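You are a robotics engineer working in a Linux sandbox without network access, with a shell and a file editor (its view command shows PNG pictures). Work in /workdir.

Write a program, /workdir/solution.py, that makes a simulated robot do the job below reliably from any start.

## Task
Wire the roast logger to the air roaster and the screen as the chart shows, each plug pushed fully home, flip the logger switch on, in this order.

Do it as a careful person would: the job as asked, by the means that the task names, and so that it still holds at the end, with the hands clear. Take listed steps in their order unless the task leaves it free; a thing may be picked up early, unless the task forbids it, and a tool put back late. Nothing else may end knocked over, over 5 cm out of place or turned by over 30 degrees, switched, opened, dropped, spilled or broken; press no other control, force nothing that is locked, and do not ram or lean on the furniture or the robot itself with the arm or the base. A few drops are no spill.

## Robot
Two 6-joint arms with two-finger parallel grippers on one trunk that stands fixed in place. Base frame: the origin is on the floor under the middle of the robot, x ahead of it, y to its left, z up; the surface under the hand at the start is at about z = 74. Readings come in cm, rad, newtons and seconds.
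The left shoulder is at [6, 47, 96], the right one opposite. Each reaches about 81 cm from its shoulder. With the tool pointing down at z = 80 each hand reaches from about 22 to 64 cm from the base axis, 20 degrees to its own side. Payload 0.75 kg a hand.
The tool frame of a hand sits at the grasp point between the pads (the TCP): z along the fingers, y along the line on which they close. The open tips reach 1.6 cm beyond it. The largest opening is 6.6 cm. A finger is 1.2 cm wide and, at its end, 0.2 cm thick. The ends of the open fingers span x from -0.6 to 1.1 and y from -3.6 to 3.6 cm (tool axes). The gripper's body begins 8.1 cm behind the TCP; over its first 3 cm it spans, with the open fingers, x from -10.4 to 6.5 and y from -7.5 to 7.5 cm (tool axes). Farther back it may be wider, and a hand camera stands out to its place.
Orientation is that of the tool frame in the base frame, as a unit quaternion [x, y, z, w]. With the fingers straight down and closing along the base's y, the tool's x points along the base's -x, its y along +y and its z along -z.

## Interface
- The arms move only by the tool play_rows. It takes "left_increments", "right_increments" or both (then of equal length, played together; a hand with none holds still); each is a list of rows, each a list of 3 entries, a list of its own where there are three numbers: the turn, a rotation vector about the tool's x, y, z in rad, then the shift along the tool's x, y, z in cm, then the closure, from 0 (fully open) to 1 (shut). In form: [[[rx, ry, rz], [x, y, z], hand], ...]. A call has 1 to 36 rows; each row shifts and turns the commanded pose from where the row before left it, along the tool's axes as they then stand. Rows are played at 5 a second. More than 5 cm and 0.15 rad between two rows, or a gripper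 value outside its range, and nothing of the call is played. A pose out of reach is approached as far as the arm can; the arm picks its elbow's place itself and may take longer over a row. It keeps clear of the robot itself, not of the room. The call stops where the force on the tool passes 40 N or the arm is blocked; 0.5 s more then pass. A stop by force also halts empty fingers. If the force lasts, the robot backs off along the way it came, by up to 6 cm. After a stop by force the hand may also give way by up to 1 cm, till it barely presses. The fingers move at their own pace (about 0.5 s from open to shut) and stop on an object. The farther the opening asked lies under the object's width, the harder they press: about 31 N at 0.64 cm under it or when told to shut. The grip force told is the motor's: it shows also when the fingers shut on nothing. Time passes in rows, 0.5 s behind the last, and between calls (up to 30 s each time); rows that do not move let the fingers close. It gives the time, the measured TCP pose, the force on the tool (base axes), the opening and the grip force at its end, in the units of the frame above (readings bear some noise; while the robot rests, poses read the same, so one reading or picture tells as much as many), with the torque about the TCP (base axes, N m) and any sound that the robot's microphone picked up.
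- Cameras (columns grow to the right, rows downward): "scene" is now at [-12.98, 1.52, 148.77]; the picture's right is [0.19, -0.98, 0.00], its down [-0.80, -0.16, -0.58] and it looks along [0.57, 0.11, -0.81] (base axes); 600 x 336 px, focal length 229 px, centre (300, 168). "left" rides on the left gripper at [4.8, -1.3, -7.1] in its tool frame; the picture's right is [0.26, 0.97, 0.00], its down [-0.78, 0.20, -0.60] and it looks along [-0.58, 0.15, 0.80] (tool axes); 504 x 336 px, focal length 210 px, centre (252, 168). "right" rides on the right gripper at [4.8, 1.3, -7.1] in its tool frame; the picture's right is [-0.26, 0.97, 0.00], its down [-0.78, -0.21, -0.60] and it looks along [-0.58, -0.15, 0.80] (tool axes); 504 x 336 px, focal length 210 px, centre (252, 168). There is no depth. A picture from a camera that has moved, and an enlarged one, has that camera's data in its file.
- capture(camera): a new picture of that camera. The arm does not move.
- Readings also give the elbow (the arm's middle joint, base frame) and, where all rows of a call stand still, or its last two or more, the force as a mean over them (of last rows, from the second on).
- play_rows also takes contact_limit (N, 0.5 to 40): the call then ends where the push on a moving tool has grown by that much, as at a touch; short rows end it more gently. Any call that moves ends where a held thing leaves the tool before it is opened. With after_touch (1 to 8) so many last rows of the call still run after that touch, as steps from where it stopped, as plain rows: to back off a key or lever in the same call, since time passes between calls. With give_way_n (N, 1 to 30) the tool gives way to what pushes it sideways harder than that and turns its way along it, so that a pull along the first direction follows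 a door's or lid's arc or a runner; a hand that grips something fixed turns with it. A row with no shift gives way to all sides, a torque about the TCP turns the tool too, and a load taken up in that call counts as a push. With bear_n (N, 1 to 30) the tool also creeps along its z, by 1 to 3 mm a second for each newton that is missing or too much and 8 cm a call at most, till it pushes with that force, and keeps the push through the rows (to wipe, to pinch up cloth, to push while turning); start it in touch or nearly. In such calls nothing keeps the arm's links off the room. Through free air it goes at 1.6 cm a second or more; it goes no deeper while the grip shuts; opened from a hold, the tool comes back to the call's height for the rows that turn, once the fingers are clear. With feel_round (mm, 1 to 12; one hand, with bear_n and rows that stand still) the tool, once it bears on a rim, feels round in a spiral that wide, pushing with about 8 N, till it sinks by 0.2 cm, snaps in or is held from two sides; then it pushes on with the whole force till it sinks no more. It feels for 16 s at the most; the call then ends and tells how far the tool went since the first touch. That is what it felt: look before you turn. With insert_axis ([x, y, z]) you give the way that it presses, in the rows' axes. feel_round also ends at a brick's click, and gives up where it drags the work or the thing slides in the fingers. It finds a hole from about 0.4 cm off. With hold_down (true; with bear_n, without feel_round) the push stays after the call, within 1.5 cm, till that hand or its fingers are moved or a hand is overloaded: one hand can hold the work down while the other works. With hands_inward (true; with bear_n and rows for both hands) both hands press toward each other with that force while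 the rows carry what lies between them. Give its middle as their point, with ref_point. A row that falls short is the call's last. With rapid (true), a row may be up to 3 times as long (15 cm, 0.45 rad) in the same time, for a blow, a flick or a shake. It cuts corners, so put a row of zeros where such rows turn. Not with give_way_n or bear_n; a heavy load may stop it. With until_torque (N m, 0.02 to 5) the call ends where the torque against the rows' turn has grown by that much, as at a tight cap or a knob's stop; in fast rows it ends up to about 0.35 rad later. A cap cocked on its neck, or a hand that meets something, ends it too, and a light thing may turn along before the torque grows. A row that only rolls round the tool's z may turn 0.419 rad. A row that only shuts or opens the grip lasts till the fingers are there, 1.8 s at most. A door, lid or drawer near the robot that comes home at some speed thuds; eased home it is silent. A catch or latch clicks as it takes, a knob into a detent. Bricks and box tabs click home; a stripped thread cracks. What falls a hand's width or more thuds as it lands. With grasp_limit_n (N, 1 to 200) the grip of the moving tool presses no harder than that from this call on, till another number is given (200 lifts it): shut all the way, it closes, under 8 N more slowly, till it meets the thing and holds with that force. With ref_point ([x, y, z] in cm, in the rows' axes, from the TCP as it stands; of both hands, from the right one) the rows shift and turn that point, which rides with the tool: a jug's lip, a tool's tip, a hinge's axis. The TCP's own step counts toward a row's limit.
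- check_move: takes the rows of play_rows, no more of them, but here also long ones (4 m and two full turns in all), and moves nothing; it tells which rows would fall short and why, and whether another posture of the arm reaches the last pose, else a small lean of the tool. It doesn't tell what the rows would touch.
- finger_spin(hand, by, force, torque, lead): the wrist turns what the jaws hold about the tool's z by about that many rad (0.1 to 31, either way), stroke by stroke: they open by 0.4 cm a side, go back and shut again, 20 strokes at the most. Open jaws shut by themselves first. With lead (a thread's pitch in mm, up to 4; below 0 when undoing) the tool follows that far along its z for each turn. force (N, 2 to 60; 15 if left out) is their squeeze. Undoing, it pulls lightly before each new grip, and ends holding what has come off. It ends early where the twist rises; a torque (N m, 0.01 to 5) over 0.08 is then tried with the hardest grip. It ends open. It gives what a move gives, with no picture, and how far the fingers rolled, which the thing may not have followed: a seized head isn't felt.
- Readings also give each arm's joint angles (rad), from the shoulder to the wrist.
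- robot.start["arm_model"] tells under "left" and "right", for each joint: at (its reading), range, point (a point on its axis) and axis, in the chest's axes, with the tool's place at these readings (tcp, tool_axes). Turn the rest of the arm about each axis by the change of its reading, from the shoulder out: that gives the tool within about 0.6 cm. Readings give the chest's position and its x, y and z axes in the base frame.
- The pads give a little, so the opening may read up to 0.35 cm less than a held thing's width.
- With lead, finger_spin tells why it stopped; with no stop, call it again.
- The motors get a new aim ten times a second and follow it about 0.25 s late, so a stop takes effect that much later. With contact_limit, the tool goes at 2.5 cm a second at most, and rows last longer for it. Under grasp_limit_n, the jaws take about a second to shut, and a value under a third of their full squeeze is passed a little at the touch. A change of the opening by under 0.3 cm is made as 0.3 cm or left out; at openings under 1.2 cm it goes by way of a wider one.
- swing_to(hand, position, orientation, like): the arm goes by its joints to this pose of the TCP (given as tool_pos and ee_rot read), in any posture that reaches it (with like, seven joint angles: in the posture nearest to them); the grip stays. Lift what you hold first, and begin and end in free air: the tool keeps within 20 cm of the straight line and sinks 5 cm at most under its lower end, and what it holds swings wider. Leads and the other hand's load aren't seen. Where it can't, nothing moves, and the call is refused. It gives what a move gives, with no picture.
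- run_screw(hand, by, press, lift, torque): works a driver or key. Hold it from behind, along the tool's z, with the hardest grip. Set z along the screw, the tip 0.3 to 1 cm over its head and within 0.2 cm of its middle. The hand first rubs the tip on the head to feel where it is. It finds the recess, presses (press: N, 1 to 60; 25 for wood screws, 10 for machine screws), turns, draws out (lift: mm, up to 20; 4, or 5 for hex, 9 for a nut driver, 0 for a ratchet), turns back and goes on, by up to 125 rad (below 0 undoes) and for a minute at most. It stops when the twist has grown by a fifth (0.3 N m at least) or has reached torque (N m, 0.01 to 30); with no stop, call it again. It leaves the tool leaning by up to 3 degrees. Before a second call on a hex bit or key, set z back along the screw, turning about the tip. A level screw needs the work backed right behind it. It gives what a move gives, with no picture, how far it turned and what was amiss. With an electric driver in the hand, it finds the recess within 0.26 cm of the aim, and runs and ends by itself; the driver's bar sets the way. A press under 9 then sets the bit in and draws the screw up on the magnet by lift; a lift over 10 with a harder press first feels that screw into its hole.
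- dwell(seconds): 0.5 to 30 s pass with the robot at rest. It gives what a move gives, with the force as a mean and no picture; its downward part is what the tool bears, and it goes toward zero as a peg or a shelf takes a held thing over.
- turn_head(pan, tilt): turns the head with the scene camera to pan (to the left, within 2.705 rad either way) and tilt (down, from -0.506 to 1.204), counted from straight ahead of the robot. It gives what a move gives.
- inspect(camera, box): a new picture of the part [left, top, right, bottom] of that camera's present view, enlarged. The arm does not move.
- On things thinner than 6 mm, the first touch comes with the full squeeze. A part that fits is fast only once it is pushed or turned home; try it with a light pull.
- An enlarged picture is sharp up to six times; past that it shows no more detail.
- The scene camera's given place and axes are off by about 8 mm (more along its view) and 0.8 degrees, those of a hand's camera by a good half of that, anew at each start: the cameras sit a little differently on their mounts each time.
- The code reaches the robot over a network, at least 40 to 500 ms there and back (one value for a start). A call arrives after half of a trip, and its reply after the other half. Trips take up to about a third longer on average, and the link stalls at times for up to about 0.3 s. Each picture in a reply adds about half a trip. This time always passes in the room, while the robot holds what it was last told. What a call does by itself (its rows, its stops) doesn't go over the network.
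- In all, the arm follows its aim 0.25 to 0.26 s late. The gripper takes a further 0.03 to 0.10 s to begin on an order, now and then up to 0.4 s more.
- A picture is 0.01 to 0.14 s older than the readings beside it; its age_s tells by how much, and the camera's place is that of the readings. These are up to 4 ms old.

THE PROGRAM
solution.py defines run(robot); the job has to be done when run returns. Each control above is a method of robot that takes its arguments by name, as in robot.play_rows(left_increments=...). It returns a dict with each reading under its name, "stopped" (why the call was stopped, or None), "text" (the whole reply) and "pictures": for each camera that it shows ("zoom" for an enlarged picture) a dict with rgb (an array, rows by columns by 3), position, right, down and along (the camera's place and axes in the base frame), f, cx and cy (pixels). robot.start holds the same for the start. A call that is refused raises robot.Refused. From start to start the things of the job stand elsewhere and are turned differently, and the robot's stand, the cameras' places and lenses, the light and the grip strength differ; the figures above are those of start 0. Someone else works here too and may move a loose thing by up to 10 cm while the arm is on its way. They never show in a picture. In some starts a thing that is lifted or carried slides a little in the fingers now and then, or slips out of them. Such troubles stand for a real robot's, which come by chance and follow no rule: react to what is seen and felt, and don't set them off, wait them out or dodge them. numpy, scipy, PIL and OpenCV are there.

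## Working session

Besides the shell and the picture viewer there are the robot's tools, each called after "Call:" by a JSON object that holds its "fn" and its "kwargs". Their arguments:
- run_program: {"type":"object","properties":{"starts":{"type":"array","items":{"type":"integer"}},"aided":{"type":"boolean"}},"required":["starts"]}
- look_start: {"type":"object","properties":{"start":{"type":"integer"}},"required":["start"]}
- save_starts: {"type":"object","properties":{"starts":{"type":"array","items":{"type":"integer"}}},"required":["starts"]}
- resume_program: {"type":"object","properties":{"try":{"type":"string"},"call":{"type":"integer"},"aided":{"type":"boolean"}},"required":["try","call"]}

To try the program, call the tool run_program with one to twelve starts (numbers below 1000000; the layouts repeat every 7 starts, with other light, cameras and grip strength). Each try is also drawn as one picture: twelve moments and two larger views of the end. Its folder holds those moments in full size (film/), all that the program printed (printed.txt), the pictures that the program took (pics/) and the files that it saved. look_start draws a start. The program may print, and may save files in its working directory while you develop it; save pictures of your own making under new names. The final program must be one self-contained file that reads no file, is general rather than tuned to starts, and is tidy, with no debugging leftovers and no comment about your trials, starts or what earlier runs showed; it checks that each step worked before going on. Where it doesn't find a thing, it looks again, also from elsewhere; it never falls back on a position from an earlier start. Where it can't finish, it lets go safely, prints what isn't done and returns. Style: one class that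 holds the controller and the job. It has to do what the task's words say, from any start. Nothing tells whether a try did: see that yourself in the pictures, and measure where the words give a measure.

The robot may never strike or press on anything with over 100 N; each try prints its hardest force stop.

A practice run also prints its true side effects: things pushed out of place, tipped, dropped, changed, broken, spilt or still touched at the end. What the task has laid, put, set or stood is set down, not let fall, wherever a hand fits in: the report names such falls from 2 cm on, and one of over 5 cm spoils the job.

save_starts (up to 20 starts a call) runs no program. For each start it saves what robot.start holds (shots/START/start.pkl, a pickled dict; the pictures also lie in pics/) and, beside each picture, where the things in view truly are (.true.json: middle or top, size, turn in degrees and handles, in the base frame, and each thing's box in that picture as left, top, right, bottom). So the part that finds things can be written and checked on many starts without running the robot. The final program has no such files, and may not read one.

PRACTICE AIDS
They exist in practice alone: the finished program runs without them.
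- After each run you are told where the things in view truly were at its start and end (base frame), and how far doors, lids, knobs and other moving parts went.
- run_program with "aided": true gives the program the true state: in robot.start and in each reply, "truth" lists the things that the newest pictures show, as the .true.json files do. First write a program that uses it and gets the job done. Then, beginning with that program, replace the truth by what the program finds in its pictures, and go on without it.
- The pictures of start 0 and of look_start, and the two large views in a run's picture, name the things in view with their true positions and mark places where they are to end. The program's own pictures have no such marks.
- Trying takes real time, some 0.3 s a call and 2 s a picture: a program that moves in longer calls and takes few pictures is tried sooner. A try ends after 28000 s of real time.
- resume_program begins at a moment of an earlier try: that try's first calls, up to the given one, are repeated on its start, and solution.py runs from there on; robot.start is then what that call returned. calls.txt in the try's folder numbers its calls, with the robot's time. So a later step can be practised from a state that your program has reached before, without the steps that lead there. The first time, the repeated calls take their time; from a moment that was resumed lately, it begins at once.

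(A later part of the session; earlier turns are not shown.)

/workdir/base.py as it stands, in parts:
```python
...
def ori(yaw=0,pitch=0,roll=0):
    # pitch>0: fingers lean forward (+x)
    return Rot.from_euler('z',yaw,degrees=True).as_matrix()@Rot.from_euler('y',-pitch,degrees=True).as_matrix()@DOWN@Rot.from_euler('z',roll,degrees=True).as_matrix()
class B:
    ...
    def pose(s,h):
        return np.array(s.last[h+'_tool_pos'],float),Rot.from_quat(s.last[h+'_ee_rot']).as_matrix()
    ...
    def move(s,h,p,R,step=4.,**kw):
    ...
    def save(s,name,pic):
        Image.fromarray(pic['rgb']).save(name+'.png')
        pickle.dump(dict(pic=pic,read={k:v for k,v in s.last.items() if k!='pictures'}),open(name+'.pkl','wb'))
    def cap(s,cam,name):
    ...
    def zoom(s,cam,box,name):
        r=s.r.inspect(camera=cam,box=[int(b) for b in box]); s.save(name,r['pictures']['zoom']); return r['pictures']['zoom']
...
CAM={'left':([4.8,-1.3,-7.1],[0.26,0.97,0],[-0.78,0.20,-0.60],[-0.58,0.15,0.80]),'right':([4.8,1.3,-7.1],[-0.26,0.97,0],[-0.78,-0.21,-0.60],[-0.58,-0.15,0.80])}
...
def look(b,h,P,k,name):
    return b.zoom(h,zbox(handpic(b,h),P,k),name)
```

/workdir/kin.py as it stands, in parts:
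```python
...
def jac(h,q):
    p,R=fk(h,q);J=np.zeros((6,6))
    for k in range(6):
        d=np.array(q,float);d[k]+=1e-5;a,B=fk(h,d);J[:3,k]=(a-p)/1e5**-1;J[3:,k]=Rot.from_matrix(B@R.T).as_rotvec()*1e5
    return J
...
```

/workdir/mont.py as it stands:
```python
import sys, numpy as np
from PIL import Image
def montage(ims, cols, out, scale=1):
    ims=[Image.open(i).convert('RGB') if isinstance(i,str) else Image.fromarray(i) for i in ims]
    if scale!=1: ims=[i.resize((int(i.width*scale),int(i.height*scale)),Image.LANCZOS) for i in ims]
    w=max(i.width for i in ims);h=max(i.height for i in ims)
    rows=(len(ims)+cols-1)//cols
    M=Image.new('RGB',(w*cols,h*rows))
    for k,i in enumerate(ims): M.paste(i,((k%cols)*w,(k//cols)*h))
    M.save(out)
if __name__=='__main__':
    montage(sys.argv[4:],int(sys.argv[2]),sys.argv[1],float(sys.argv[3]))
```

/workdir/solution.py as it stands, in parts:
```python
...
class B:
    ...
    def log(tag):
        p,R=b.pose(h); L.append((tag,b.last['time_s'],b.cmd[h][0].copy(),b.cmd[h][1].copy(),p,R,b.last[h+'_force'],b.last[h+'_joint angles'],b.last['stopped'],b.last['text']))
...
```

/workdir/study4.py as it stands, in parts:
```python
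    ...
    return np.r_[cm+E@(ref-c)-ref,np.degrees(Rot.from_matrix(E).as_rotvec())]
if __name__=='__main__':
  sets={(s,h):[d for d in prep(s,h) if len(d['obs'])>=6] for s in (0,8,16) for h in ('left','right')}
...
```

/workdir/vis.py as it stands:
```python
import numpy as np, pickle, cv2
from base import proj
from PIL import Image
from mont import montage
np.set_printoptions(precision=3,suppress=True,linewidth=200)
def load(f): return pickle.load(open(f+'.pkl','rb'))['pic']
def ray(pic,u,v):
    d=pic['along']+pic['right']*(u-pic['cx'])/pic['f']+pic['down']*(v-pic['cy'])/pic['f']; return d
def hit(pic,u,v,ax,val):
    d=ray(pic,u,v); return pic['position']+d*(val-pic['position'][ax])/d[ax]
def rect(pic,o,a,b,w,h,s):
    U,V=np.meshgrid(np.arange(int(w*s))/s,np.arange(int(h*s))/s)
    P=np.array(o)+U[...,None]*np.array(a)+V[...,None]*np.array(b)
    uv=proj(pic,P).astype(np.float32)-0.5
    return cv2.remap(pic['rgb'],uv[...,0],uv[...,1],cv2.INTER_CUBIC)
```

```bash
cd /workdir; python3 - <<'E'
from vis import *
import glob
from scipy.spatial.transform import Rotation as Rot
L=pickle.load(open(sorted(glob.glob('runs/*_start0/log.pkl'))[-1],'rb'))
np.set_printoptions(precision=2)
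for k,l in enumerate(L):
    if l[0] in 'xyz' and k%2: continue
    print(l[0],l[1],l[2],'err',l[4]-l[2],np.degrees(Rot.from_matrix(l[5]@l[3].T).as_rotvec()).round(1),l[6]) if k<128 or l[0] not in 'xyz' else None
E
```

```text
arrive 5.2 [46.   1.4 80. ] err [-0.11  0.17  0.09] [0.2 0.3 0.5] [-8.1, 10.0, 1.4]
dwell 6.3 [46.   1.4 80. ] err [-0.07  0.09  0.13] [0.1 0.2 0.5] [-5.9, 9.0, 2.0]
dwell 8.0 [46.   1.4 80. ] err [-0.05  0.06  0.14] [0.1 0.2 0.5] [-6.8, 8.5, 2.0]
dwell 10.7 [46.   1.4 80. ] err [-0.04  0.03  0.14] [0.1 0.2 0.5] [-5.8, 8.8, 1.8]
dwell 15.3 [46.   1.4 80. ] err [-0.01 -0.01  0.15] [0.  0.1 0.5] [-5.6, 6.3, 2.0]
dwell 24.0 [46.   1.4 80. ] err [ 0.03 -0.05  0.12] [0.  0.1 0.4] [-0.7, 1.6, 0.6]
x 24.9 [46.1  1.4 80. ] err [-0.07 -0.05  0.12] [0.  0.1 0.4] [-3.5, 4.3, 0.8]
x 26.7 [46.3  1.4 80. ] err [-0.24 -0.07  0.11] [0.1 0.1 0. ] [-8.3, 11.0, 2.7]
x 28.4 [46.5  1.4 80. ] err [-0.31 -0.15  0.06] [ 0.1 -0.   0. ] [-8.2, 10.9, 2.1]
x 30.2 [46.7  1.4 80. ] err [-0.26 -0.1   0.09] [ 0.1 -0.   0. ] [-7.2, 11.0, 2.4]
x 31.9 [46.7  1.4 80. ] err [-0.16 -0.04  0.04] [0.1 0.1 0. ] [-4.7, 7.9, 1.7]
x 33.7 [46.5  1.4 80. ] err [ 0.05 -0.04  0.04] [ 0.1 -0.   0. ] [-1.5, 2.8, 1.8]
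x 35.5 [46.3  1.4 80. ] err [ 0.25 -0.03  0.02] [0.1 0.1 0.1] [2.4, -4.2, 1.2]
x 37.4 [46.1  1.4 80. ] err [ 0.24  0.05 -0.26] [0.3 0.2 0.2] [4.0, -6.6, -0.2]
x 39.2 [45.9  1.4 80. ] err [ 0.24  0.13 -0.5 ] [0.4 0.3 0.2] [5.6, -8.1, -1.2]
x 41.1 [45.7  1.4 80. ] err [ 0.24  0.17 -0.7 ] [0.6 0.3 0.1] [7.0, -9.1, -2.0]
x 42.8 [45.5  1.4 80. ] err [ 0.16  0.26 -0.98] [0.8 0.6 0.2] [7.8, -10.5, -2.4]
x 44.6 [45.3  1.4 80. ] err [ 0.16  0.34 -1.2 ] [1.  0.7 0.2] [8.0, -10.9, -3.4]
x 46.4 [45.3  1.4 80. ] err [-0.01  0.27 -1.22] [1.  0.7 0.2] [2.9, -3.9, -3.9]
x 48.1 [45.5  1.4 80. ] err [-0.2   0.27 -1.17] [1.  0.7 0.2] [-0.7, 0.7, -3.3]
x 49.9 [45.7  1.4 80. ] err [-0.33  0.18 -1.04] [1.  0.6 0.1] [-3.8, 3.9, -1.6]
x 51.7 [45.9  1.4 80. ] err [-0.34  0.17 -0.88] [ 0.9  0.5 -0. ] [-4.0, 6.2, -1.2]
y 53.5 [46.   1.5 80. ] err [-0.27  0.01 -0.64] [0.6 0.5 0.1] [-2.4, 1.6, -0.3]
y 55.3 [46.   1.7 80. ] err [-0.14 -0.2  -0.63] [0.3 0.3 0.1] [4.6, -8.5, -2.4]
y 57.0 [46.   1.9 80. ] err [-0.29 -0.12 -1.03] [ 0.7  0.6 -0.1] [7.3, -11.1, -3.6]
y 58.8 [46.   2.1 80. ] err [-0.27 -0.11 -1.18] [ 0.8  0.7 -0. ] [8.0, -12.4, -3.5]
y 60.5 [46.   2.1 80. ] err [-0.21  0.02 -1.18] [ 0.8  0.7 -0. ] [5.8, -9.6, -3.9]
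y 62.3 [46.   1.9 80. ] err [-0.24  0.28 -1.12] [1.  0.8 0.1] [-2.5, 4.8, -2.1]
y 64.0 [46.   1.7 80. ] err [-0.11  0.35 -0.87] [0.8 0.6 0.2] [-3.0, 5.3, -2.1]
y 66.1 [46.   1.5 80. ] err [ 0.05  0.39 -0.47] [0.6 0.2 0.4] [-5.0, 7.5, 0.0]
y 67.9 [46.   1.3 80. ] err [ 0.15  0.25 -0.05] [0.1 0.1 0.5] [-7.1, 10.8, 1.7]
y 69.7 [46.   1.1 80. ] err [0.17 0.21 0.02] [ 0.1 -0.   0.5] [-7.4, 11.6, 2.1]
y 71.5 [46.   0.9 80. ] err [0.25 0.25 0.08] [ 0.1 -0.   0.6] [-6.3, 10.6, 1.5]
y 73.3 [46.   0.7 80. ] err [0.19 0.27 0.02] [ 0.1 -0.   0.5] [-7.6, 12.4, 0.9]
y 75.0 [46.   0.7 80. ] err [0.25 0.14 0.11] [ 0.1 -0.   0.6] [-3.5, 5.4, 1.4]
y 76.8 [46.   0.9 80. ] err [ 0.21 -0.09 -0.01] [ 0.  -0.   0.4] [3.9, -6.0, 1.3]
y 78.5 [46.   1.1 80. ] err [ 0.06 -0.13 -0.4 ] [0.2 0.2 0.2] [5.0, -8.8, -0.3]
y 80.3 [46.   1.3 80. ] err [-0.14 -0.05 -0.86] [0.6 0.5 0. ] [8.2, -11.7, -2.7]
z 82.0 [46.   1.4 80.1] err [-0.21 -0.04 -1.16] [ 0.8  0.6 -0. ] [8.3, -12.2, -4.0]
z 83.9 [46.   1.4 80.3] err [-0.21 -0.01 -1.33] [ 0.8  0.6 -0. ] [6.0, -9.6, -3.2]
z 85.6 [46.   1.4 80.5] err [-0.2   0.02 -1.31] [ 0.9  0.6 -0. ] [6.3, -10.6, -3.6]
z 87.4 [46.   1.4 80.7] err [-0.18  0.04 -1.39] [ 0.8  0.6 -0. ] [5.7, -9.2, -4.1]
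z 89.2 [46.   1.4 80.7] err [-0.18  0.05 -1.27] [0.8 0.5 0.1] [6.5, -9.7, -3.4]
z 90.9 [46.   1.4 80.5] err [-0.17  0.04 -1.03] [0.8 0.5 0.1] [1.4, -3.5, -2.5]
z 92.7 [46.   1.4 80.3] err [-0.15 -0.02 -0.78] [0.6 0.5 0. ] [3.6, -3.4, -1.6]
z 94.5 [46.   1.4 80.1] err [-0.13 -0.06 -0.56] [ 0.5  0.3 -0. ] [2.0, -4.7, -1.3]
z 96.3 [46.   1.4 79.9] err [-0.11 -0.1  -0.33] [ 0.4  0.3 -0.1] [0.7, -1.0, -0.1]
z 98.1 [46.   1.4 79.7] err [-0.09 -0.12 -0.12] [ 0.4  0.3 -0.1] [-0.4, -0.9, 1.7]
z 99.8 [46.   1.4 79.5] err [-0.03 -0.15  0.05] [ 0.1  0.1 -0.1] [1.7, -2.2, 0.6]
z 101.6 [46.   1.4 79.3] err [ 0.   -0.18  0.24] [ 0.   0.1 -0.1] [-0.4, 1.0, 1.2]
z 103.3 [46.   1.4 79.3] err [ 0.02 -0.19  0.23] [ 0.1 -0.  -0.2] [-2.4, 3.7, 2.2]
z 105.2 [46.   1.4 79.5] err [ 0.02 -0.16  0.01] [ 0.1 -0.  -0.1] [-1.6, 2.4, 1.6]
z 106.9 [46.   1.4 79.7] err [ 0.01 -0.14 -0.21] [ 0.1  0.1 -0.1] [2.9, -2.5, 0.9]
z 108.7 [46.   1.4 79.9] err [-0.03 -0.05 -0.43] [0.3 0.2 0.1] [0.2, -0.3, -0.7]
back 111.3 [46.   1.4 80. ] err [ 0.18  0.2  -0.5 ] [0.3 0.2 0.8] [5.9, -8.1, -1.5]
dither 114.5 [46.   1.4 80. ] err [ 0.04  0.08 -0.5 ] [0.4 0.3 0.1] [-0.8, 2.0, -0.5]
back 116.3 [46.   1.4 80. ] err [-0.05  0.19  0.01] [ 0.1 -0.   0.4] [-7.3, 11.0, 1.4]
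dither 119.3 [46.   1.4 80. ] err [-0.02  0.09 -0.12] [0.3 0.2 0.2] [-5.7, 7.6, 1.4]
back 121.2 [46.   1.4 80. ] err [-0.18  0.13 -0.01] [ 0.2 -0.   0.2] [-6.6, 10.7, 2.0]
dither 124.3 [46.   1.4 80. ] err [-0.01  0.11 -0.11] [0.3 0.2 0.2] [-5.2, 9.0, 1.7]
start 125.2 [43.   1.4 80. ] err [-0.06  0.01 -1.22] [ 0.8  0.6 -0. ] [6.9, -10.5, -4.5]
fwd 126.0 [43.5  1.4 80. ] err [-0.43  0.21 -1.19] [1.  0.6 0.1] [-1.9, 2.7, -3.7]
fwd 127.0 [44.   1.4 80. ] err [-0.33  0.17 -0.72] [0.7 0.3 0. ] [-4.3, 6.7, -0.9]
fwd 127.8 [44.5  1.4 80. ] err [-0.29  0.09 -0.24] [0.3 0.1 0.1] [-5.2, 8.2, 0.7]
fwd 128.7 [45.   1.4 80. ] err [-0.22  0.01  0.06] [ 0.1 -0.1  0. ] [-6.1, 11.1, 2.3]
fwd 129.6 [45.5  1.4 80. ] err [-0.16  0.07  0.04] [ 0.2 -0.   0.2] [-6.8, 10.2, 0.6]
fwd 130.5 [46.   1.4 80. ] err [-0.24 -0.01  0.02] [ 0.1 -0.   0. ] [-6.8, 9.7, 2.6]
fwd 131.4 [46.5  1.4 80. ] err [-0.21 -0.07  0.06] [ 0.1 -0.   0. ] [-7.3, 10.8, 0.7]
fwd 132.2 [47.   1.4 80. ] err [-0.13  0.    0.02] [ 0.1 -0.   0. ] [-8.1, 10.0, 1.3]
fwd 133.1 [47.5  1.4 80. ] err [-0.15 -0.07  0.04] [ 0.2 -0.   0.2] [-8.3, 11.3, 1.4]
fwd 134.0 [48.   1.4 80. ] err [-0.22 -0.09 -0.07] [0.2 0.1 0.1] [-7.6, 10.7, 1.5]
arrive 138.2 [46. 29. 80.] err [-0.55 -0.21  0.06] [-0.1  0.4 -0.2] [-4.6, 3.6, 1.9]
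dwell 139.4 [46. 29. 80.] err [-0.46 -0.23 -0.07] [-0.1  0.4 -0.2] [-5.5, 2.9, 3.0]
dwell 141.0 [46. 29. 80.] err [-0.43 -0.24 -0.06] [-0.1  0.3 -0.2] [-5.7, 2.8, 2.2]
dwell 143.7 [46. 29. 80.] err [-0.36 -0.26 -0.03] [-0.1  0.3 -0.2] [-3.8, 2.5, 2.8]
dwell 148.3 [46. 29. 80.] err [-0.3  -0.29 -0.02] [-0.2  0.2 -0.3] [-4.1, 0.8, 2.5]
dwell 157.0 [46. 29. 80.] err [-0.21 -0.32 -0.01] [-0.2  0.1 -0.2] [-1.8, 1.5, 1.1]
x 158.8 [46.2 29.  80. ] err [-0.39 -0.32 -0.01] [-0.3  0.1 -0.2] [-5.3, 2.0, 1.2]
back 243.7 [46. 29. 80.] err [-0.42 -0.12 -0.05] [-0.2  0.4  0.2] [-5.7, 3.0, 1.2]
dither 246.8 [46. 29. 80.] err [-0.16 -0.29 -0.02] [-0.3  0.3 -0.1] [-1.8, 0.3, 0.3]
back 248.6 [46. 29. 80.] err [-0.4  -0.24  0.11] [-0.3  0.3 -0.1] [-7.0, 2.8, 1.4]
dither 251.7 [46. 29. 80.] err [-0.03 -0.3   0.13] [-0.5  0.1 -0.1] [-0.3, -0.6, 1.5]
back 253.4 [46. 29. 80.] err [-0.37  0.11  0.04] [-0.4  0.2  0.4] [-5.5, 3.0, 2.0]
dither 256.5 [46. 29. 80.] err [-0.15 -0.18  0.02] [-0.4  0.2  0.1] [-2.7, 0.5, 1.6]
start 257.4 [43. 29. 80.] err [ 0.09 -0.23 -0.38] [-0.1  0.7  0.1] [6.5, -2.8, -3.7]
fwd 258.3 [43.5 29.  80. ] err [-0.49 -0.19 -0.42] [-0.1  0.8 -0.1] [-3.9, 0.6, -1.9]
fwd 259.1 [44. 29. 80.] err [-0.36 -0.22 -0.05] [-0.3  0.3 -0.1] [-6.1, 2.6, 0.8]
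fwd 260.0 [44.5 29.  80. ] err [-0.28 -0.29  0.17] [-0.5  0.2 -0.1] [-5.0, 2.5, 2.3]
fwd 260.9 [45. 29. 80.] err [-0.37 -0.25  0.09] [-0.5  0.2 -0.1] [-6.8, 2.2, 1.3]
fwd 261.7 [45.5 29.  80. ] err [-0.34 -0.29  0.04] [-0.5  0.2 -0.1] [-5.8, 3.3, 1.1]
fwd 262.6 [46. 29. 80.] err [-0.41 -0.27  0.07] [-0.4  0.3 -0.2] [-5.7, 3.4, 1.5]
fwd 263.5 [46.5 29.  80. ] err [-0.39 -0.33  0.07] [-0.5  0.3 -0.1] [-6.3, 3.7, 0.7]
fwd 264.4 [47. 29. 80.] err [-0.39 -0.29  0.05] [-0.4  0.3 -0.2] [-5.7, 3.1, 0.1]
fwd 265.2 [47.5 29.  80. ] err [-0.42 -0.32  0.02] [-0.5  0.2 -0.1] [-7.2, 3.0, 2.2]
fwd 266.1 [48. 29. 80.] err [-0.4  -0.33 -0.01] [-0.5  0.3 -0.1] [-6.9, 2.2, 1.7]
```

```bash
cd /workdir; python3 - <<'E'
from vis import *
import kin
from scipy.spatial.transform import Rotation as Rot
import matplotlib
E
python3 - <<'E'
from vis import *
import kin
from scipy.spatial.transform import Rotation as Rot
L=pickle.load(open('runs/006_start0/log.pkl','rb'))
Q=[];E=[]
for l in L:
    q=np.array(l[7])[kin.IDX];J=kin.jac('left',q)
    e=np.linalg.solve(J,np.r_[l[2]-l[4],Rot.from_matrix(l[3]@l[5].T).as_rotvec()]);Q.append(q);E.append(e)
Q=np.array(Q);E=np.array(E)
im=np.full((1200,1500,3),255,np.uint8)
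for j in range(6):
    y0=100+200*j;cv2.line(im,(0,y0),(1500,y0),(200,200,200))
    for d in(-.01,.01): cv2.line(im,(0,int(y0-d*4000)),(1500,int(y0-d*4000)),(230,230,230))
    q=np.r_[Q[:120,j]-Q[5,j],Q[120:,j]-Q[126,j]]
    for k in range(len(L)-1):
        cv2.line(im,(6*k,int(y0-E[k,j]*4000)),(6*k+6,int(y0-E[k+1,j]*4000)),(255,0,0),1,cv2.LINE_AA)
        cv2.line(im,(6*k,int(y0-np.clip(q[k],-.045,.045)*2000)),(6*k+6,int(y0-np.clip(q[k+1],-.045,.045)*2000)),(0,0,255),1,cv2.LINE_AA)
Image.fromarray(im).save('v/a.png')
print(L[10][9])
E
```

```text
time_s: 28.4
left_tool_pos: [46.19, 1.25, 80.06]
left_ee_rot: [0.0, 0.974, 0.001, 0.225]
left_force: [-8.2, 10.9, 2.1]
left_torque: [-0.1, -0.08, 0.03]
left_width: 6.59
left_gripper_force: 0.0
left_joint angles: [0.969, 0.934, 0.0, 1.016, -0.452, 0.976, 1.183]
left_elbow: [21.7, 24.21, 109.1]
right_tool_pos: [29.93, -41.72, 104.9]
right_ee_rot: [0.0, 1.0, 0.005, -0.004]
right_force: [1.8, 1.8, 0.4]
right_torque: [0.0, 0.02, -0.05]
right_width: 6.59
right_gripper_force: 0.0
right_joint angles: [0.208, -0.372, 0.0, 1.984, 0.012, 1.536, 0.206]
right_elbow: [0.78, -48.09, 126.11]
left joints allow a turn about the tool's z of: [4.189, -1.745]
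chest position: [-0.01, 0.0, 96.01]
chest axes: [[1.0, 0.0, 0.0], [0.0, 1.0, 0.0], [0.0, 0.0, 1.0]]
head pan, tilt: [0.195, 0.951]Traceback (most recent call last):
  File "<stdin>", line 4, in <module>
ModuleNotFoundError: No module named 'matplotlib'
```

View /workdir/v/a.png

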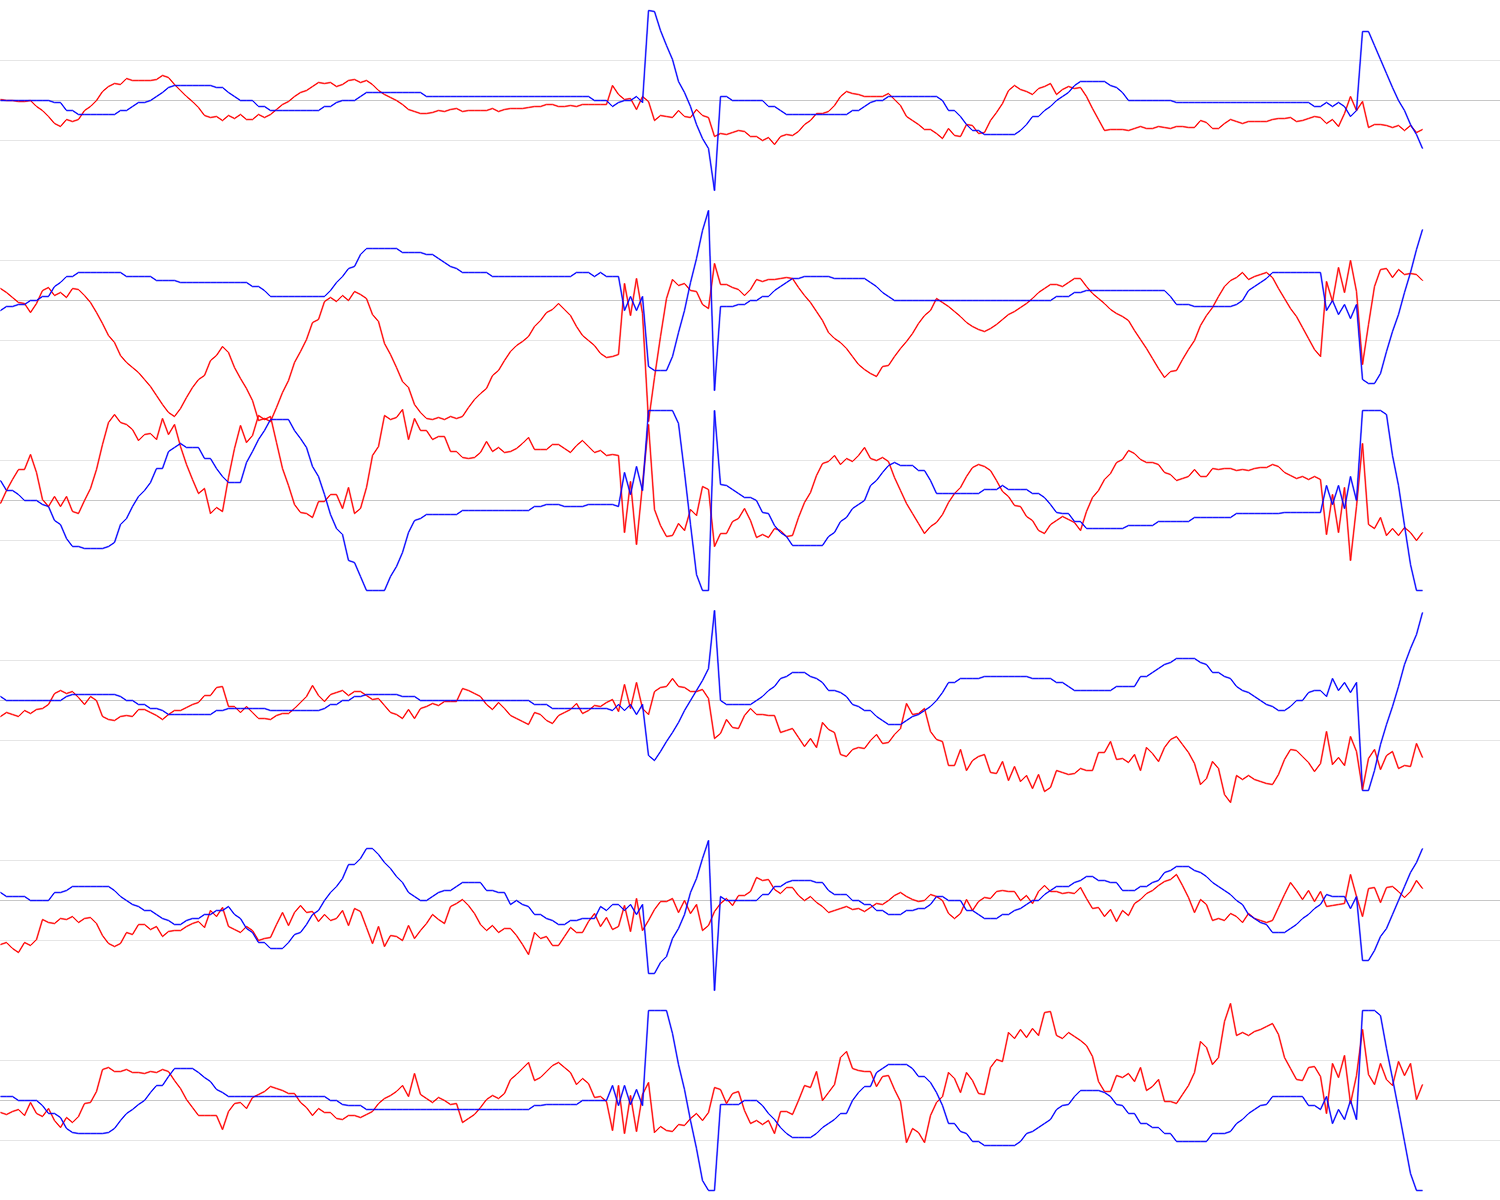

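```bash
cd /workdir; cat base.py > solution.py; cat >> solution.py <<'E'
def run(robot):
    b=B(robot)
    b.move('left',[33,25,84],ori(0,0)); b.move('right',[33,-25,84],ori(0,0))
    for g in (0,0.3,0.62,0.8):
        b.last=robot.play_rows(left_increments=[[[0,0,0],[0,0,0],g]]*3,right_increments=[[[0,0,0],[0,0,0],g]]*3)
        for h in ('left','right'):
            b.zoom(h,[126,70,378,238],'f%s%.2f'%(h,g))
            w=b.last[h+'_width']/2
            if g in (0,0.62):
              for sg in (-1,1):
                p,R=b.pose(h); look(b,h,p+R@[0,sg*w,1.0],5,'t%s%.2f_%d'%(h,g,sg))
    # side view of the fingers with the other hand's camera
    b.grip['left']=0.62
    b.move('left',[38,10,84],ori(0))
    b.move('right',[38,-16,84],ori(90,50))
    look(b,'right',[38,10,90],2,'side0'); look(b,'right',[38,10,84],6,'side1')
    b.move('left',[38,10,84],ori(90))
    look(b,'right',[38,10,90],2,'side2'); look(b,'right',[38,10,84],6,'side3')
E
```

```text
(no output)
```

Call:
{"fn": "run_program", "kwargs": {"starts": [0]}}

```text
start 0: the program ran to its end; ended at 25 s after 29 calls; force stops 0; side effects: none; picture: runs/007_start0/film.png
truly, at the start (base frame, cm): green lead middle [28.8, 42.0, 74.3]; green plug middle [43.9, 37.7, 74.6], turned -124.0 degrees; green plug middle [38.3, 29.5, 74.6], turned -124.0 degrees; yellow lead middle [33.4, 1.8, 74.3]; yellow plug middle [47.8, 8.1, 74.6], turned -85.0 degrees; yellow plug middle [48.7, -1.9, 74.6], turned -85.0 degrees; red lead middle [33.2, 22.8, 74.3]; red plug middle [49.0, 28.0, 74.6], turned -105.0 degrees; red plug middle [46.4, 18.4, 74.6], turned -105.0 degrees; black lead middle [30.0, -14.2, 74.3]; black plug middle [37.9, -4.8, 74.7], turned -64.0 degrees; black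 plug middle [42.2, -13.8, 74.7], turned -64.0 degrees; blue lead middle [34.3, -31.0, 74.3]; blue plug middle [47.3, -29.9, 74.7], turned -108.0 degrees; blue plug middle [44.1, -39.5, 74.7], turned -108.0 degrees; logger switch middle [58.0, -12.3, 82.6], turned to 8.0 degrees (shut 8.0, open -8.0)
truly, at the end (base frame, cm): green lead middle [28.8, 42.0, 74.3]; green plug middle [43.9, 37.7, 74.6], turned -124.0 degrees; green plug middle [38.3, 29.5, 74.6], turned -124.0 degrees; yellow lead middle [33.4, 1.8, 74.3]; yellow plug middle [47.8, 8.1, 74.6], turned -85.0 degrees; yellow plug middle [48.7, -1.9, 74.6], turned -85.0 degrees; red lead middle [33.2, 22.8, 74.3]; red plug middle [49.0, 28.0, 74.6], turned -105.0 degrees; red plug middle [46.4, 18.4, 74.6], turned -105.0 degrees; black lead middle [30.0, -14.2, 74.3]; black plug middle [37.9, -4.8, 74.7], turned -64.0 degrees; black plug middle [42.2, -13.8, 74.7], turned -64.0 degrees; blue lead middle [34.3, -31.0, 74.3]; blue plug middle [44.1, -39.5, 74.7], turned -108.0 degrees; logger switch middle [58.0, -12.3, 82.6], turned to 8.0 degrees (shut 8.0, open -8.0)
truly, parts that move: logger switch turns from 8 (shut) to -8 (open) degrees: 8 at the start, 8 to 8 on the way, 8 at the end
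```

```bash
cd /workdir/runs/007_start0; python3 /workdir/mont.py /workdir/v/a.png 4 1 fleft0.00.png fleft0.30.png fleft0.62.png fleft0.80.png tleft0.00_-1.png tleft0.00_1.png tleft0.62_-1.png tleft0.62_1.png side0.png side1.png side2.png side3.png
```

```text
(no output)
```

View /workdir/v/a.png

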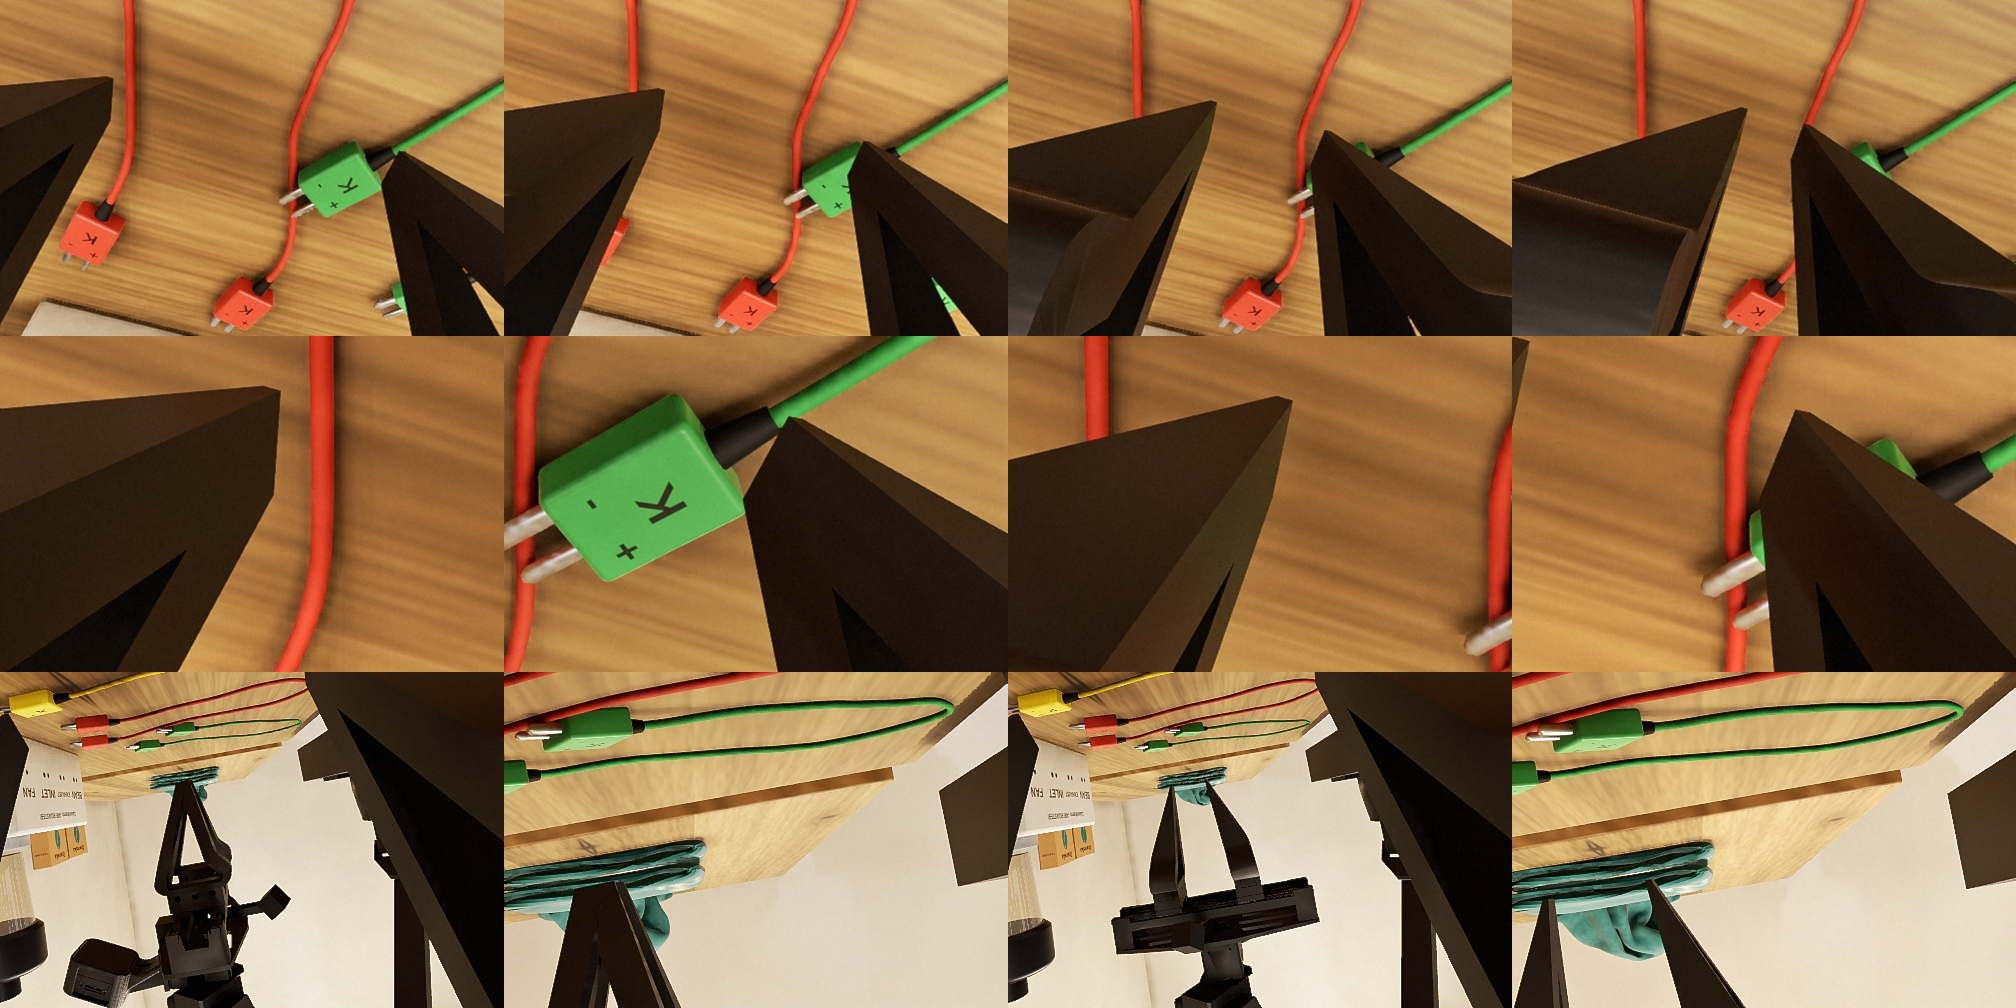

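```bash
cd /workdir; cat > finger.py <<'E'
from vis import *
from scipy.spatial.transform import Rotation as Rot
from scipy.optimize import least_squares
from scipy import ndimage as ndi
from base import CAM
def toolcam(pic,read,h):
    p=np.array(read[h+'_tool_pos']);R=Rot.from_quat(read[h+'_ee_rot']).as_matrix()
    return R.T@np.array([pic['right'],pic['down'],pic['along']]).T,R.T@(pic['position']-p)
def outline(sh,w,sg):
    xa,xb,t,kf,ef,kr,er,g=sh;y=w/2+g
    return np.array([[xb-kf*3,sg*(y+ef*3),-1.4],[xb,sg*y,1.6],[xa,sg*y,1.6],[xa,sg*(y+t),1.6],[xa+kr*2,sg*(y+t+er*2),-.4]])
def pr(pic,C,c,m,P):
    d=(P-(c+C@m[:3]))@(C@Rot.from_rotvec(m[3:]).as_matrix())
    return d[:,:2]/d[:,2:]*pic['f']+[pic['cx'],pic['cy']]
SEG=[(0,np.linspace(.05,.9,12)),(1,np.linspace(.2,.8,5)),(3,np.linspace(.1,.95,10)),(2,[.5])]
def samples(pic,C,c,m,sh,w):
    U=[];N=[]
    for sg in(-1,1):
        o=pr(pic,C,c,m,outline(sh,w,sg))
        for i,ts in SEG:
            d=o[i+1]-o[i];n=np.array([d[1],-d[0]])/np.linalg.norm(d)*-sg
            for t in ts: U.append(o[i]+t*d);N.append(n)
    return np.array(U),np.array(N)
def edges(g,U,N,rad):
    s=np.arange(-rad,rad+.01,.25);P=U[:,None]+s[None,:,None]*N[:,None]-.5
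    pf=ndi.map_coordinates(g,[P[...,1],P[...,0]],order=1,mode='nearest')
    d=ndi.gaussian_filter1d(pf,3,axis=1,order=1)*4
    k=(d*np.exp(-.5*(s/rad)**2)).argmax(1);return U+s[k,None]*N,d[np.arange(len(k)),k]>5
def coarse(pic,g,C,c,sh,w):
    dark=np.clip((g-45)/25,-1,1).astype(np.float32);pts=[];uv=[]
    for sg in(-1,1):
        P=outline(sh,w,sg);o=pr(pic,C,c,np.zeros(6),P);m=np.zeros(g.shape,np.uint8);cv2.fillPoly(m,[np.int32(o)],1)
        r=int(pic['f']/7);x,y=np.int32(o[2]);R=int(pic['f']/6)
        t=(1-2.*m[y-r//2:y+r+r//2,x-r:x+r]).astype(np.float32)
        mm=cv2.matchTemplate(np.pad(dark,R)[y-r//2:y+r+r//2+2*R,x-r:x+r+2*R],t,cv2.TM_CCORR);j,i=np.unravel_index(mm.argmax(),mm.shape)
        pts.append(P[2]);uv.append(o[2]+[i-R,j-R])
    return least_squares(lambda m:np.r_[(pr(pic,C,c,m,np.array(pts))-uv).ravel(),m/PRI],np.zeros(6)).x
PRI=np.r_[[.5]*3,[.008]*3]
if __name__=='__main__':
    sh=np.array([.6,-.6,.2,.25,0,.25,.25,0]);data=[]
    import glob
    for s in range(14):
        S=pickle.load(open(f'shots/{s}/start.pkl','rb'))
        for h in('left','right'):
            pic=S['pictures'][h];g=pic['rgb'].max(2).astype(np.float32);C,c=toolcam(pic,S,h)
            data.append([pic,g,C,c,S[h+'_width'],coarse(pic,g,C,c,sh,6.6),h])
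    for h in('left','right'): print(h,np.mean([d[3] for d in data if d[6]==h],0),Rot.from_matrix([d[2] for d in data if d[6]==h]).mean().as_rotvec().round(4))
    for rad in(6,4,3,2,2):
        E=[]
        for pic,g,C,c,w,m,h in data:
            U,N=samples(pic,C,c,m,sh,w);V,ok=edges(g,U,N,rad);E.append((V,ok))
        def one(d,e,m,sh):
            U,N=samples(d[0],d[2],d[3],m,sh,d[4]);r=((U-e[0])*N).sum(1)*e[1]/.3;return np.r_[r/(1+r*r/4)**.25,m/PRI]
        def f(x): return np.concatenate([one(d,e,x[8+6*i:14+6*i],x[:8]) for i,(d,e) in enumerate(zip(data,E))]+[(x[:8]-[.6,-.6,.2,.25,0,.25,.25,0])/[.3,.3,.1,.2,.02,.2,.2,.03]])
        x0=np.r_[sh,np.concatenate([d[5] for d in data])];n=len(one(data[0],E[0],data[0][5],sh))
        sp=np.zeros((n*len(data)+8,len(x0)));sp[:,:8]=1
        for i in range(len(data)): sp[n*i:n*i+n,8+6*i:14+6*i]=1
        r=least_squares(f,x0,jac_sparsity=sp,x_scale='jac',max_nfev=30);sh=r.x[:8]
        for i,d in enumerate(data): d[5]=r.x[8+6*i:14+6*i]
        print(sh,np.median(abs(r.fun))*.3)
    M=np.array([d[5] for d in data]);M[:,3:]*=57.3;print(M.mean(0),M.std(0));print(M[[0,1,16,17]])
    ims=[]
    for pic,g,C,c,w,m,h in data[:12]:
        im=cv2.resize(pic['rgb'],None,fx=2,fy=2)
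        for sg in(-1,1): cv2.polylines(im,[np.int32(pr(pic,C,c,m,outline(sh,w,sg))*2)],False,(0,255,0))
        ims.append(im[160:460,250:780])
    montage(ims,3,'v/a.png')
E
time python3 finger.py
```

```text
left [ 4.77  -1.276 -7.043] [-0.543 -0.418  1.264]
right [ 4.778  1.281 -7.088] [-0.449 -0.582  1.76 ]
[ 0.771 -0.598  0.411  0.267  0.04   0.201  0.372 -0.009] 0.0
[ 0.77  -0.592  0.519  0.195  0.024  0.266  0.143 -0.049] 0.0
[ 0.78  -0.644  0.455  0.15   0.014  0.282  0.124 -0.058] 0.0
[ 0.814 -0.659  0.431  0.138  0.013  0.292  0.105 -0.053] 0.0
[ 0.814 -0.641  0.421  0.172  0.021  0.281  0.149 -0.053] 0.0
[ 0.008  0.073 -0.07   0.021  0.028 -0.023] [0.354 0.531 0.639 0.303 0.348 0.497]
[[ 0.239  0.056  0.08  -0.198 -0.456 -0.194]
 [ 0.707 -0.244  0.78  -0.172  0.27   0.438]
 [ 0.143 -1.507  1.213 -0.319  0.146  0.215]
 [ 0.182  0.368 -1.209  0.619 -0.397  0.993]]
real	0m14.321s
user	0m13.849s
sys	0m0.153s
```

View /workdir/v/a.png

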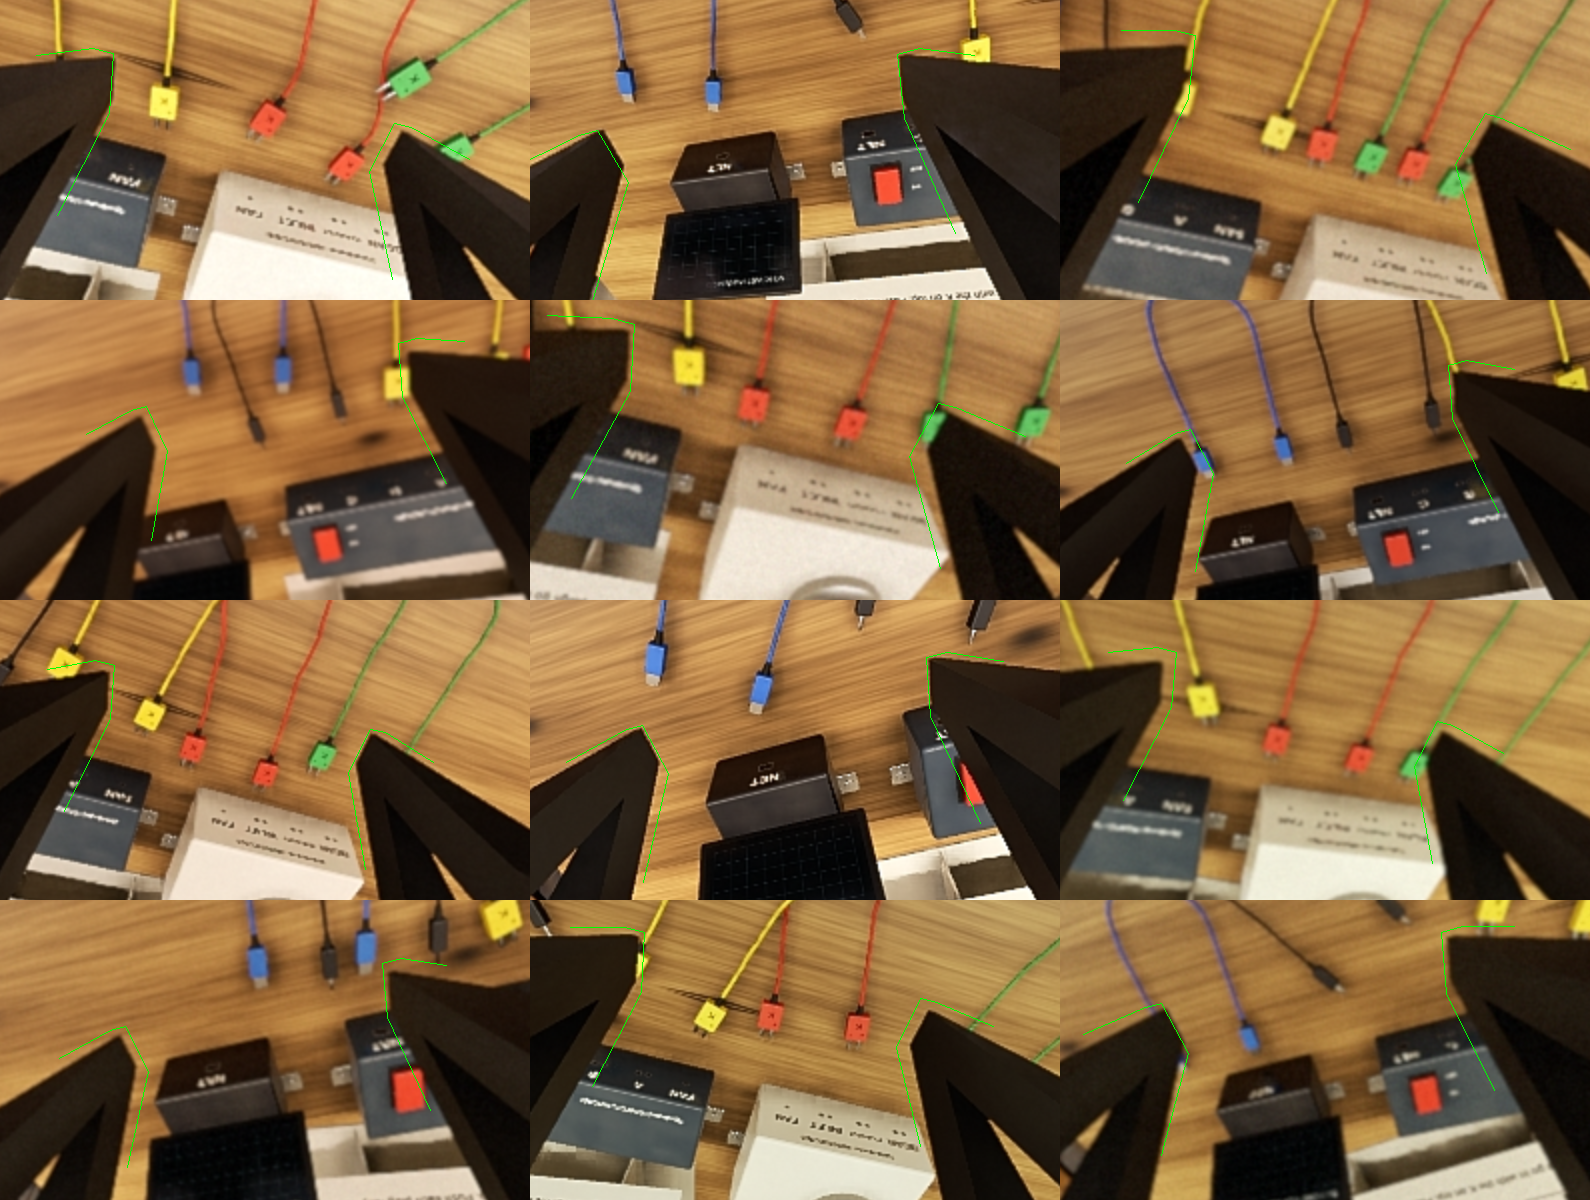

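```bash
cd /workdir; sed -i 's/np.linalg.norm(d)\*-sg/np.linalg.norm(d)*sg/' finger.py; sed -i 's/for d in data\[:12\]/for d in data[:6]/; s/in data\[:12\]:/in data[:6]:/' finger.py; python3 finger.py
```

```text
left [ 4.77  -1.276 -7.043] [-0.543 -0.418  1.264]
right [ 4.778  1.281 -7.088] [-0.449 -0.582  1.76 ]
[ 0.708 -0.27   0.216  0.318  0.069  0.216  0.368  0.015] 0.1232133809038787
[ 0.729 -0.249  0.163  0.312  0.072  0.212  0.395  0.001] 0.09359927670934727
[ 0.74  -0.24   0.153  0.31   0.072  0.213  0.396 -0.003] 0.05018822513458594
[ 0.744 -0.238  0.156  0.311  0.074  0.212  0.4   -0.004] 0.02394086349023423
[ 0.748 -0.235  0.154  0.312  0.074  0.213  0.4   -0.006] 0.023624782244481852
[-0.027  0.039  0.031  0.025  0.053 -0.068] [0.273 0.251 0.568 0.228 0.292 0.386]
[[-0.006 -0.26   0.47   0.187  0.299 -1.156]
 [ 0.604 -0.104  0.495  0.085  0.701  0.269]
 [-0.166 -0.219 -0.233  0.304  0.054  0.001]
 [-0.031  0.125 -1.146  0.264  0.07   0.117]]
```

View /workdir/v/a.png

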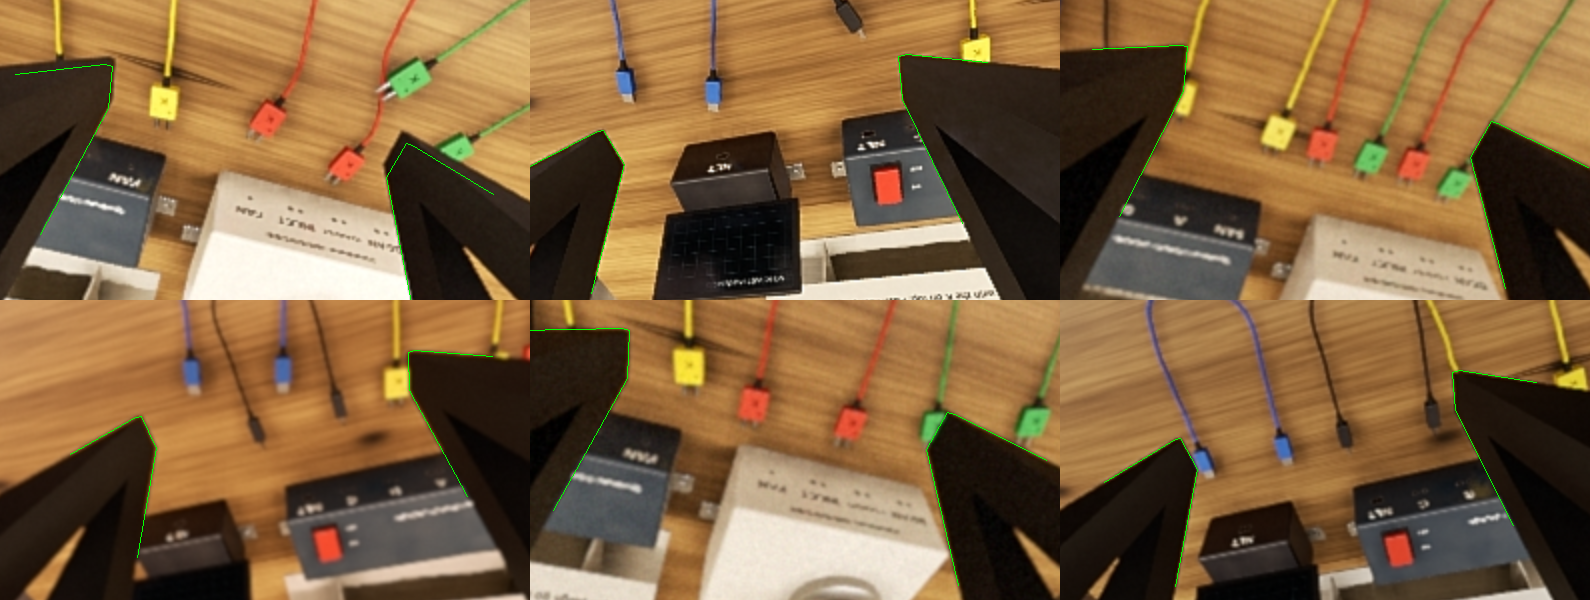

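```bash
cd /workdir; python3 - <<'E'
from vis import *
from scipy.spatial.transform import Rotation as Rot
pic=load('runs/007_start0/side0')
a=rect(pic,[20,10,108],[1,0,0],[0,0,-1],40,28,20)
for x in range(0,800,100): cv2.line(a,(x,0),(x,560),(0,255,0))
for y in range(0,560,100): cv2.line(a,(0,y),(800,y),(0,255,0))
p=load('runs/004_start0/g3')
b=rect(p,[45,26.4,108],[1,0,0],[0,0,-1],40,35,16)
for x in range(0,640,80): cv2.line(b,(x,0),(x,560),(0,255,0))
for y in range(0,560,80): cv2.line(b,(0,y),(800,y),(0,255,0))
montage([a,b],2,'v/a.png')
# screen corners from two views
def tri(o):
    A=0;B=0
    for pic,u,v in o:
        d=ray(pic,u,v);d/=np.linalg.norm(d);M=np.eye(3)-np.outer(d,d);A=A+M;B=B+M@pic['position']
    return np.linalg.solve(A,B)
z=load('runs/003_start0/z_chart');s=load('runs/003_start0/z_screen')
for X in (57,58,59,60,61,62): print(X,hit(z,457,248,0,X),hit(z,596,249,0,X),'bottom',hit(s,237,457-336,0,X),hit(s,499,455-336,0,X))
E
```

```text
57 [ 57.    -20.113  95.368] [ 57.    -35.668  95.242] bottom [ 57.    -21.336  82.254] [ 57.   -37.4   82.45]
58 [ 58.    -20.407  94.565] [ 58.    -36.188  94.437] bottom [ 58.    -21.647  81.26 ] [ 58.    -37.945  81.459]
59 [ 59.    -20.7    93.762] [ 59.    -36.708  93.633] bottom [ 59.    -21.958  80.266] [ 59.    -38.49   80.468]
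60 [ 60.    -20.993  92.959] [ 60.    -37.227  92.828] bottom [ 60.    -22.268  79.273] [ 60.    -39.035  79.477]
61 [ 61.    -21.286  92.156] [ 61.    -37.747  92.023] bottom [ 61.    -22.579  78.279] [ 61.    -39.58   78.486]
62 [ 62.    -21.579  91.353] [ 62.    -38.267  91.218] bottom [ 62.    -22.89   77.285] [ 62.    -40.125  77.494]
```

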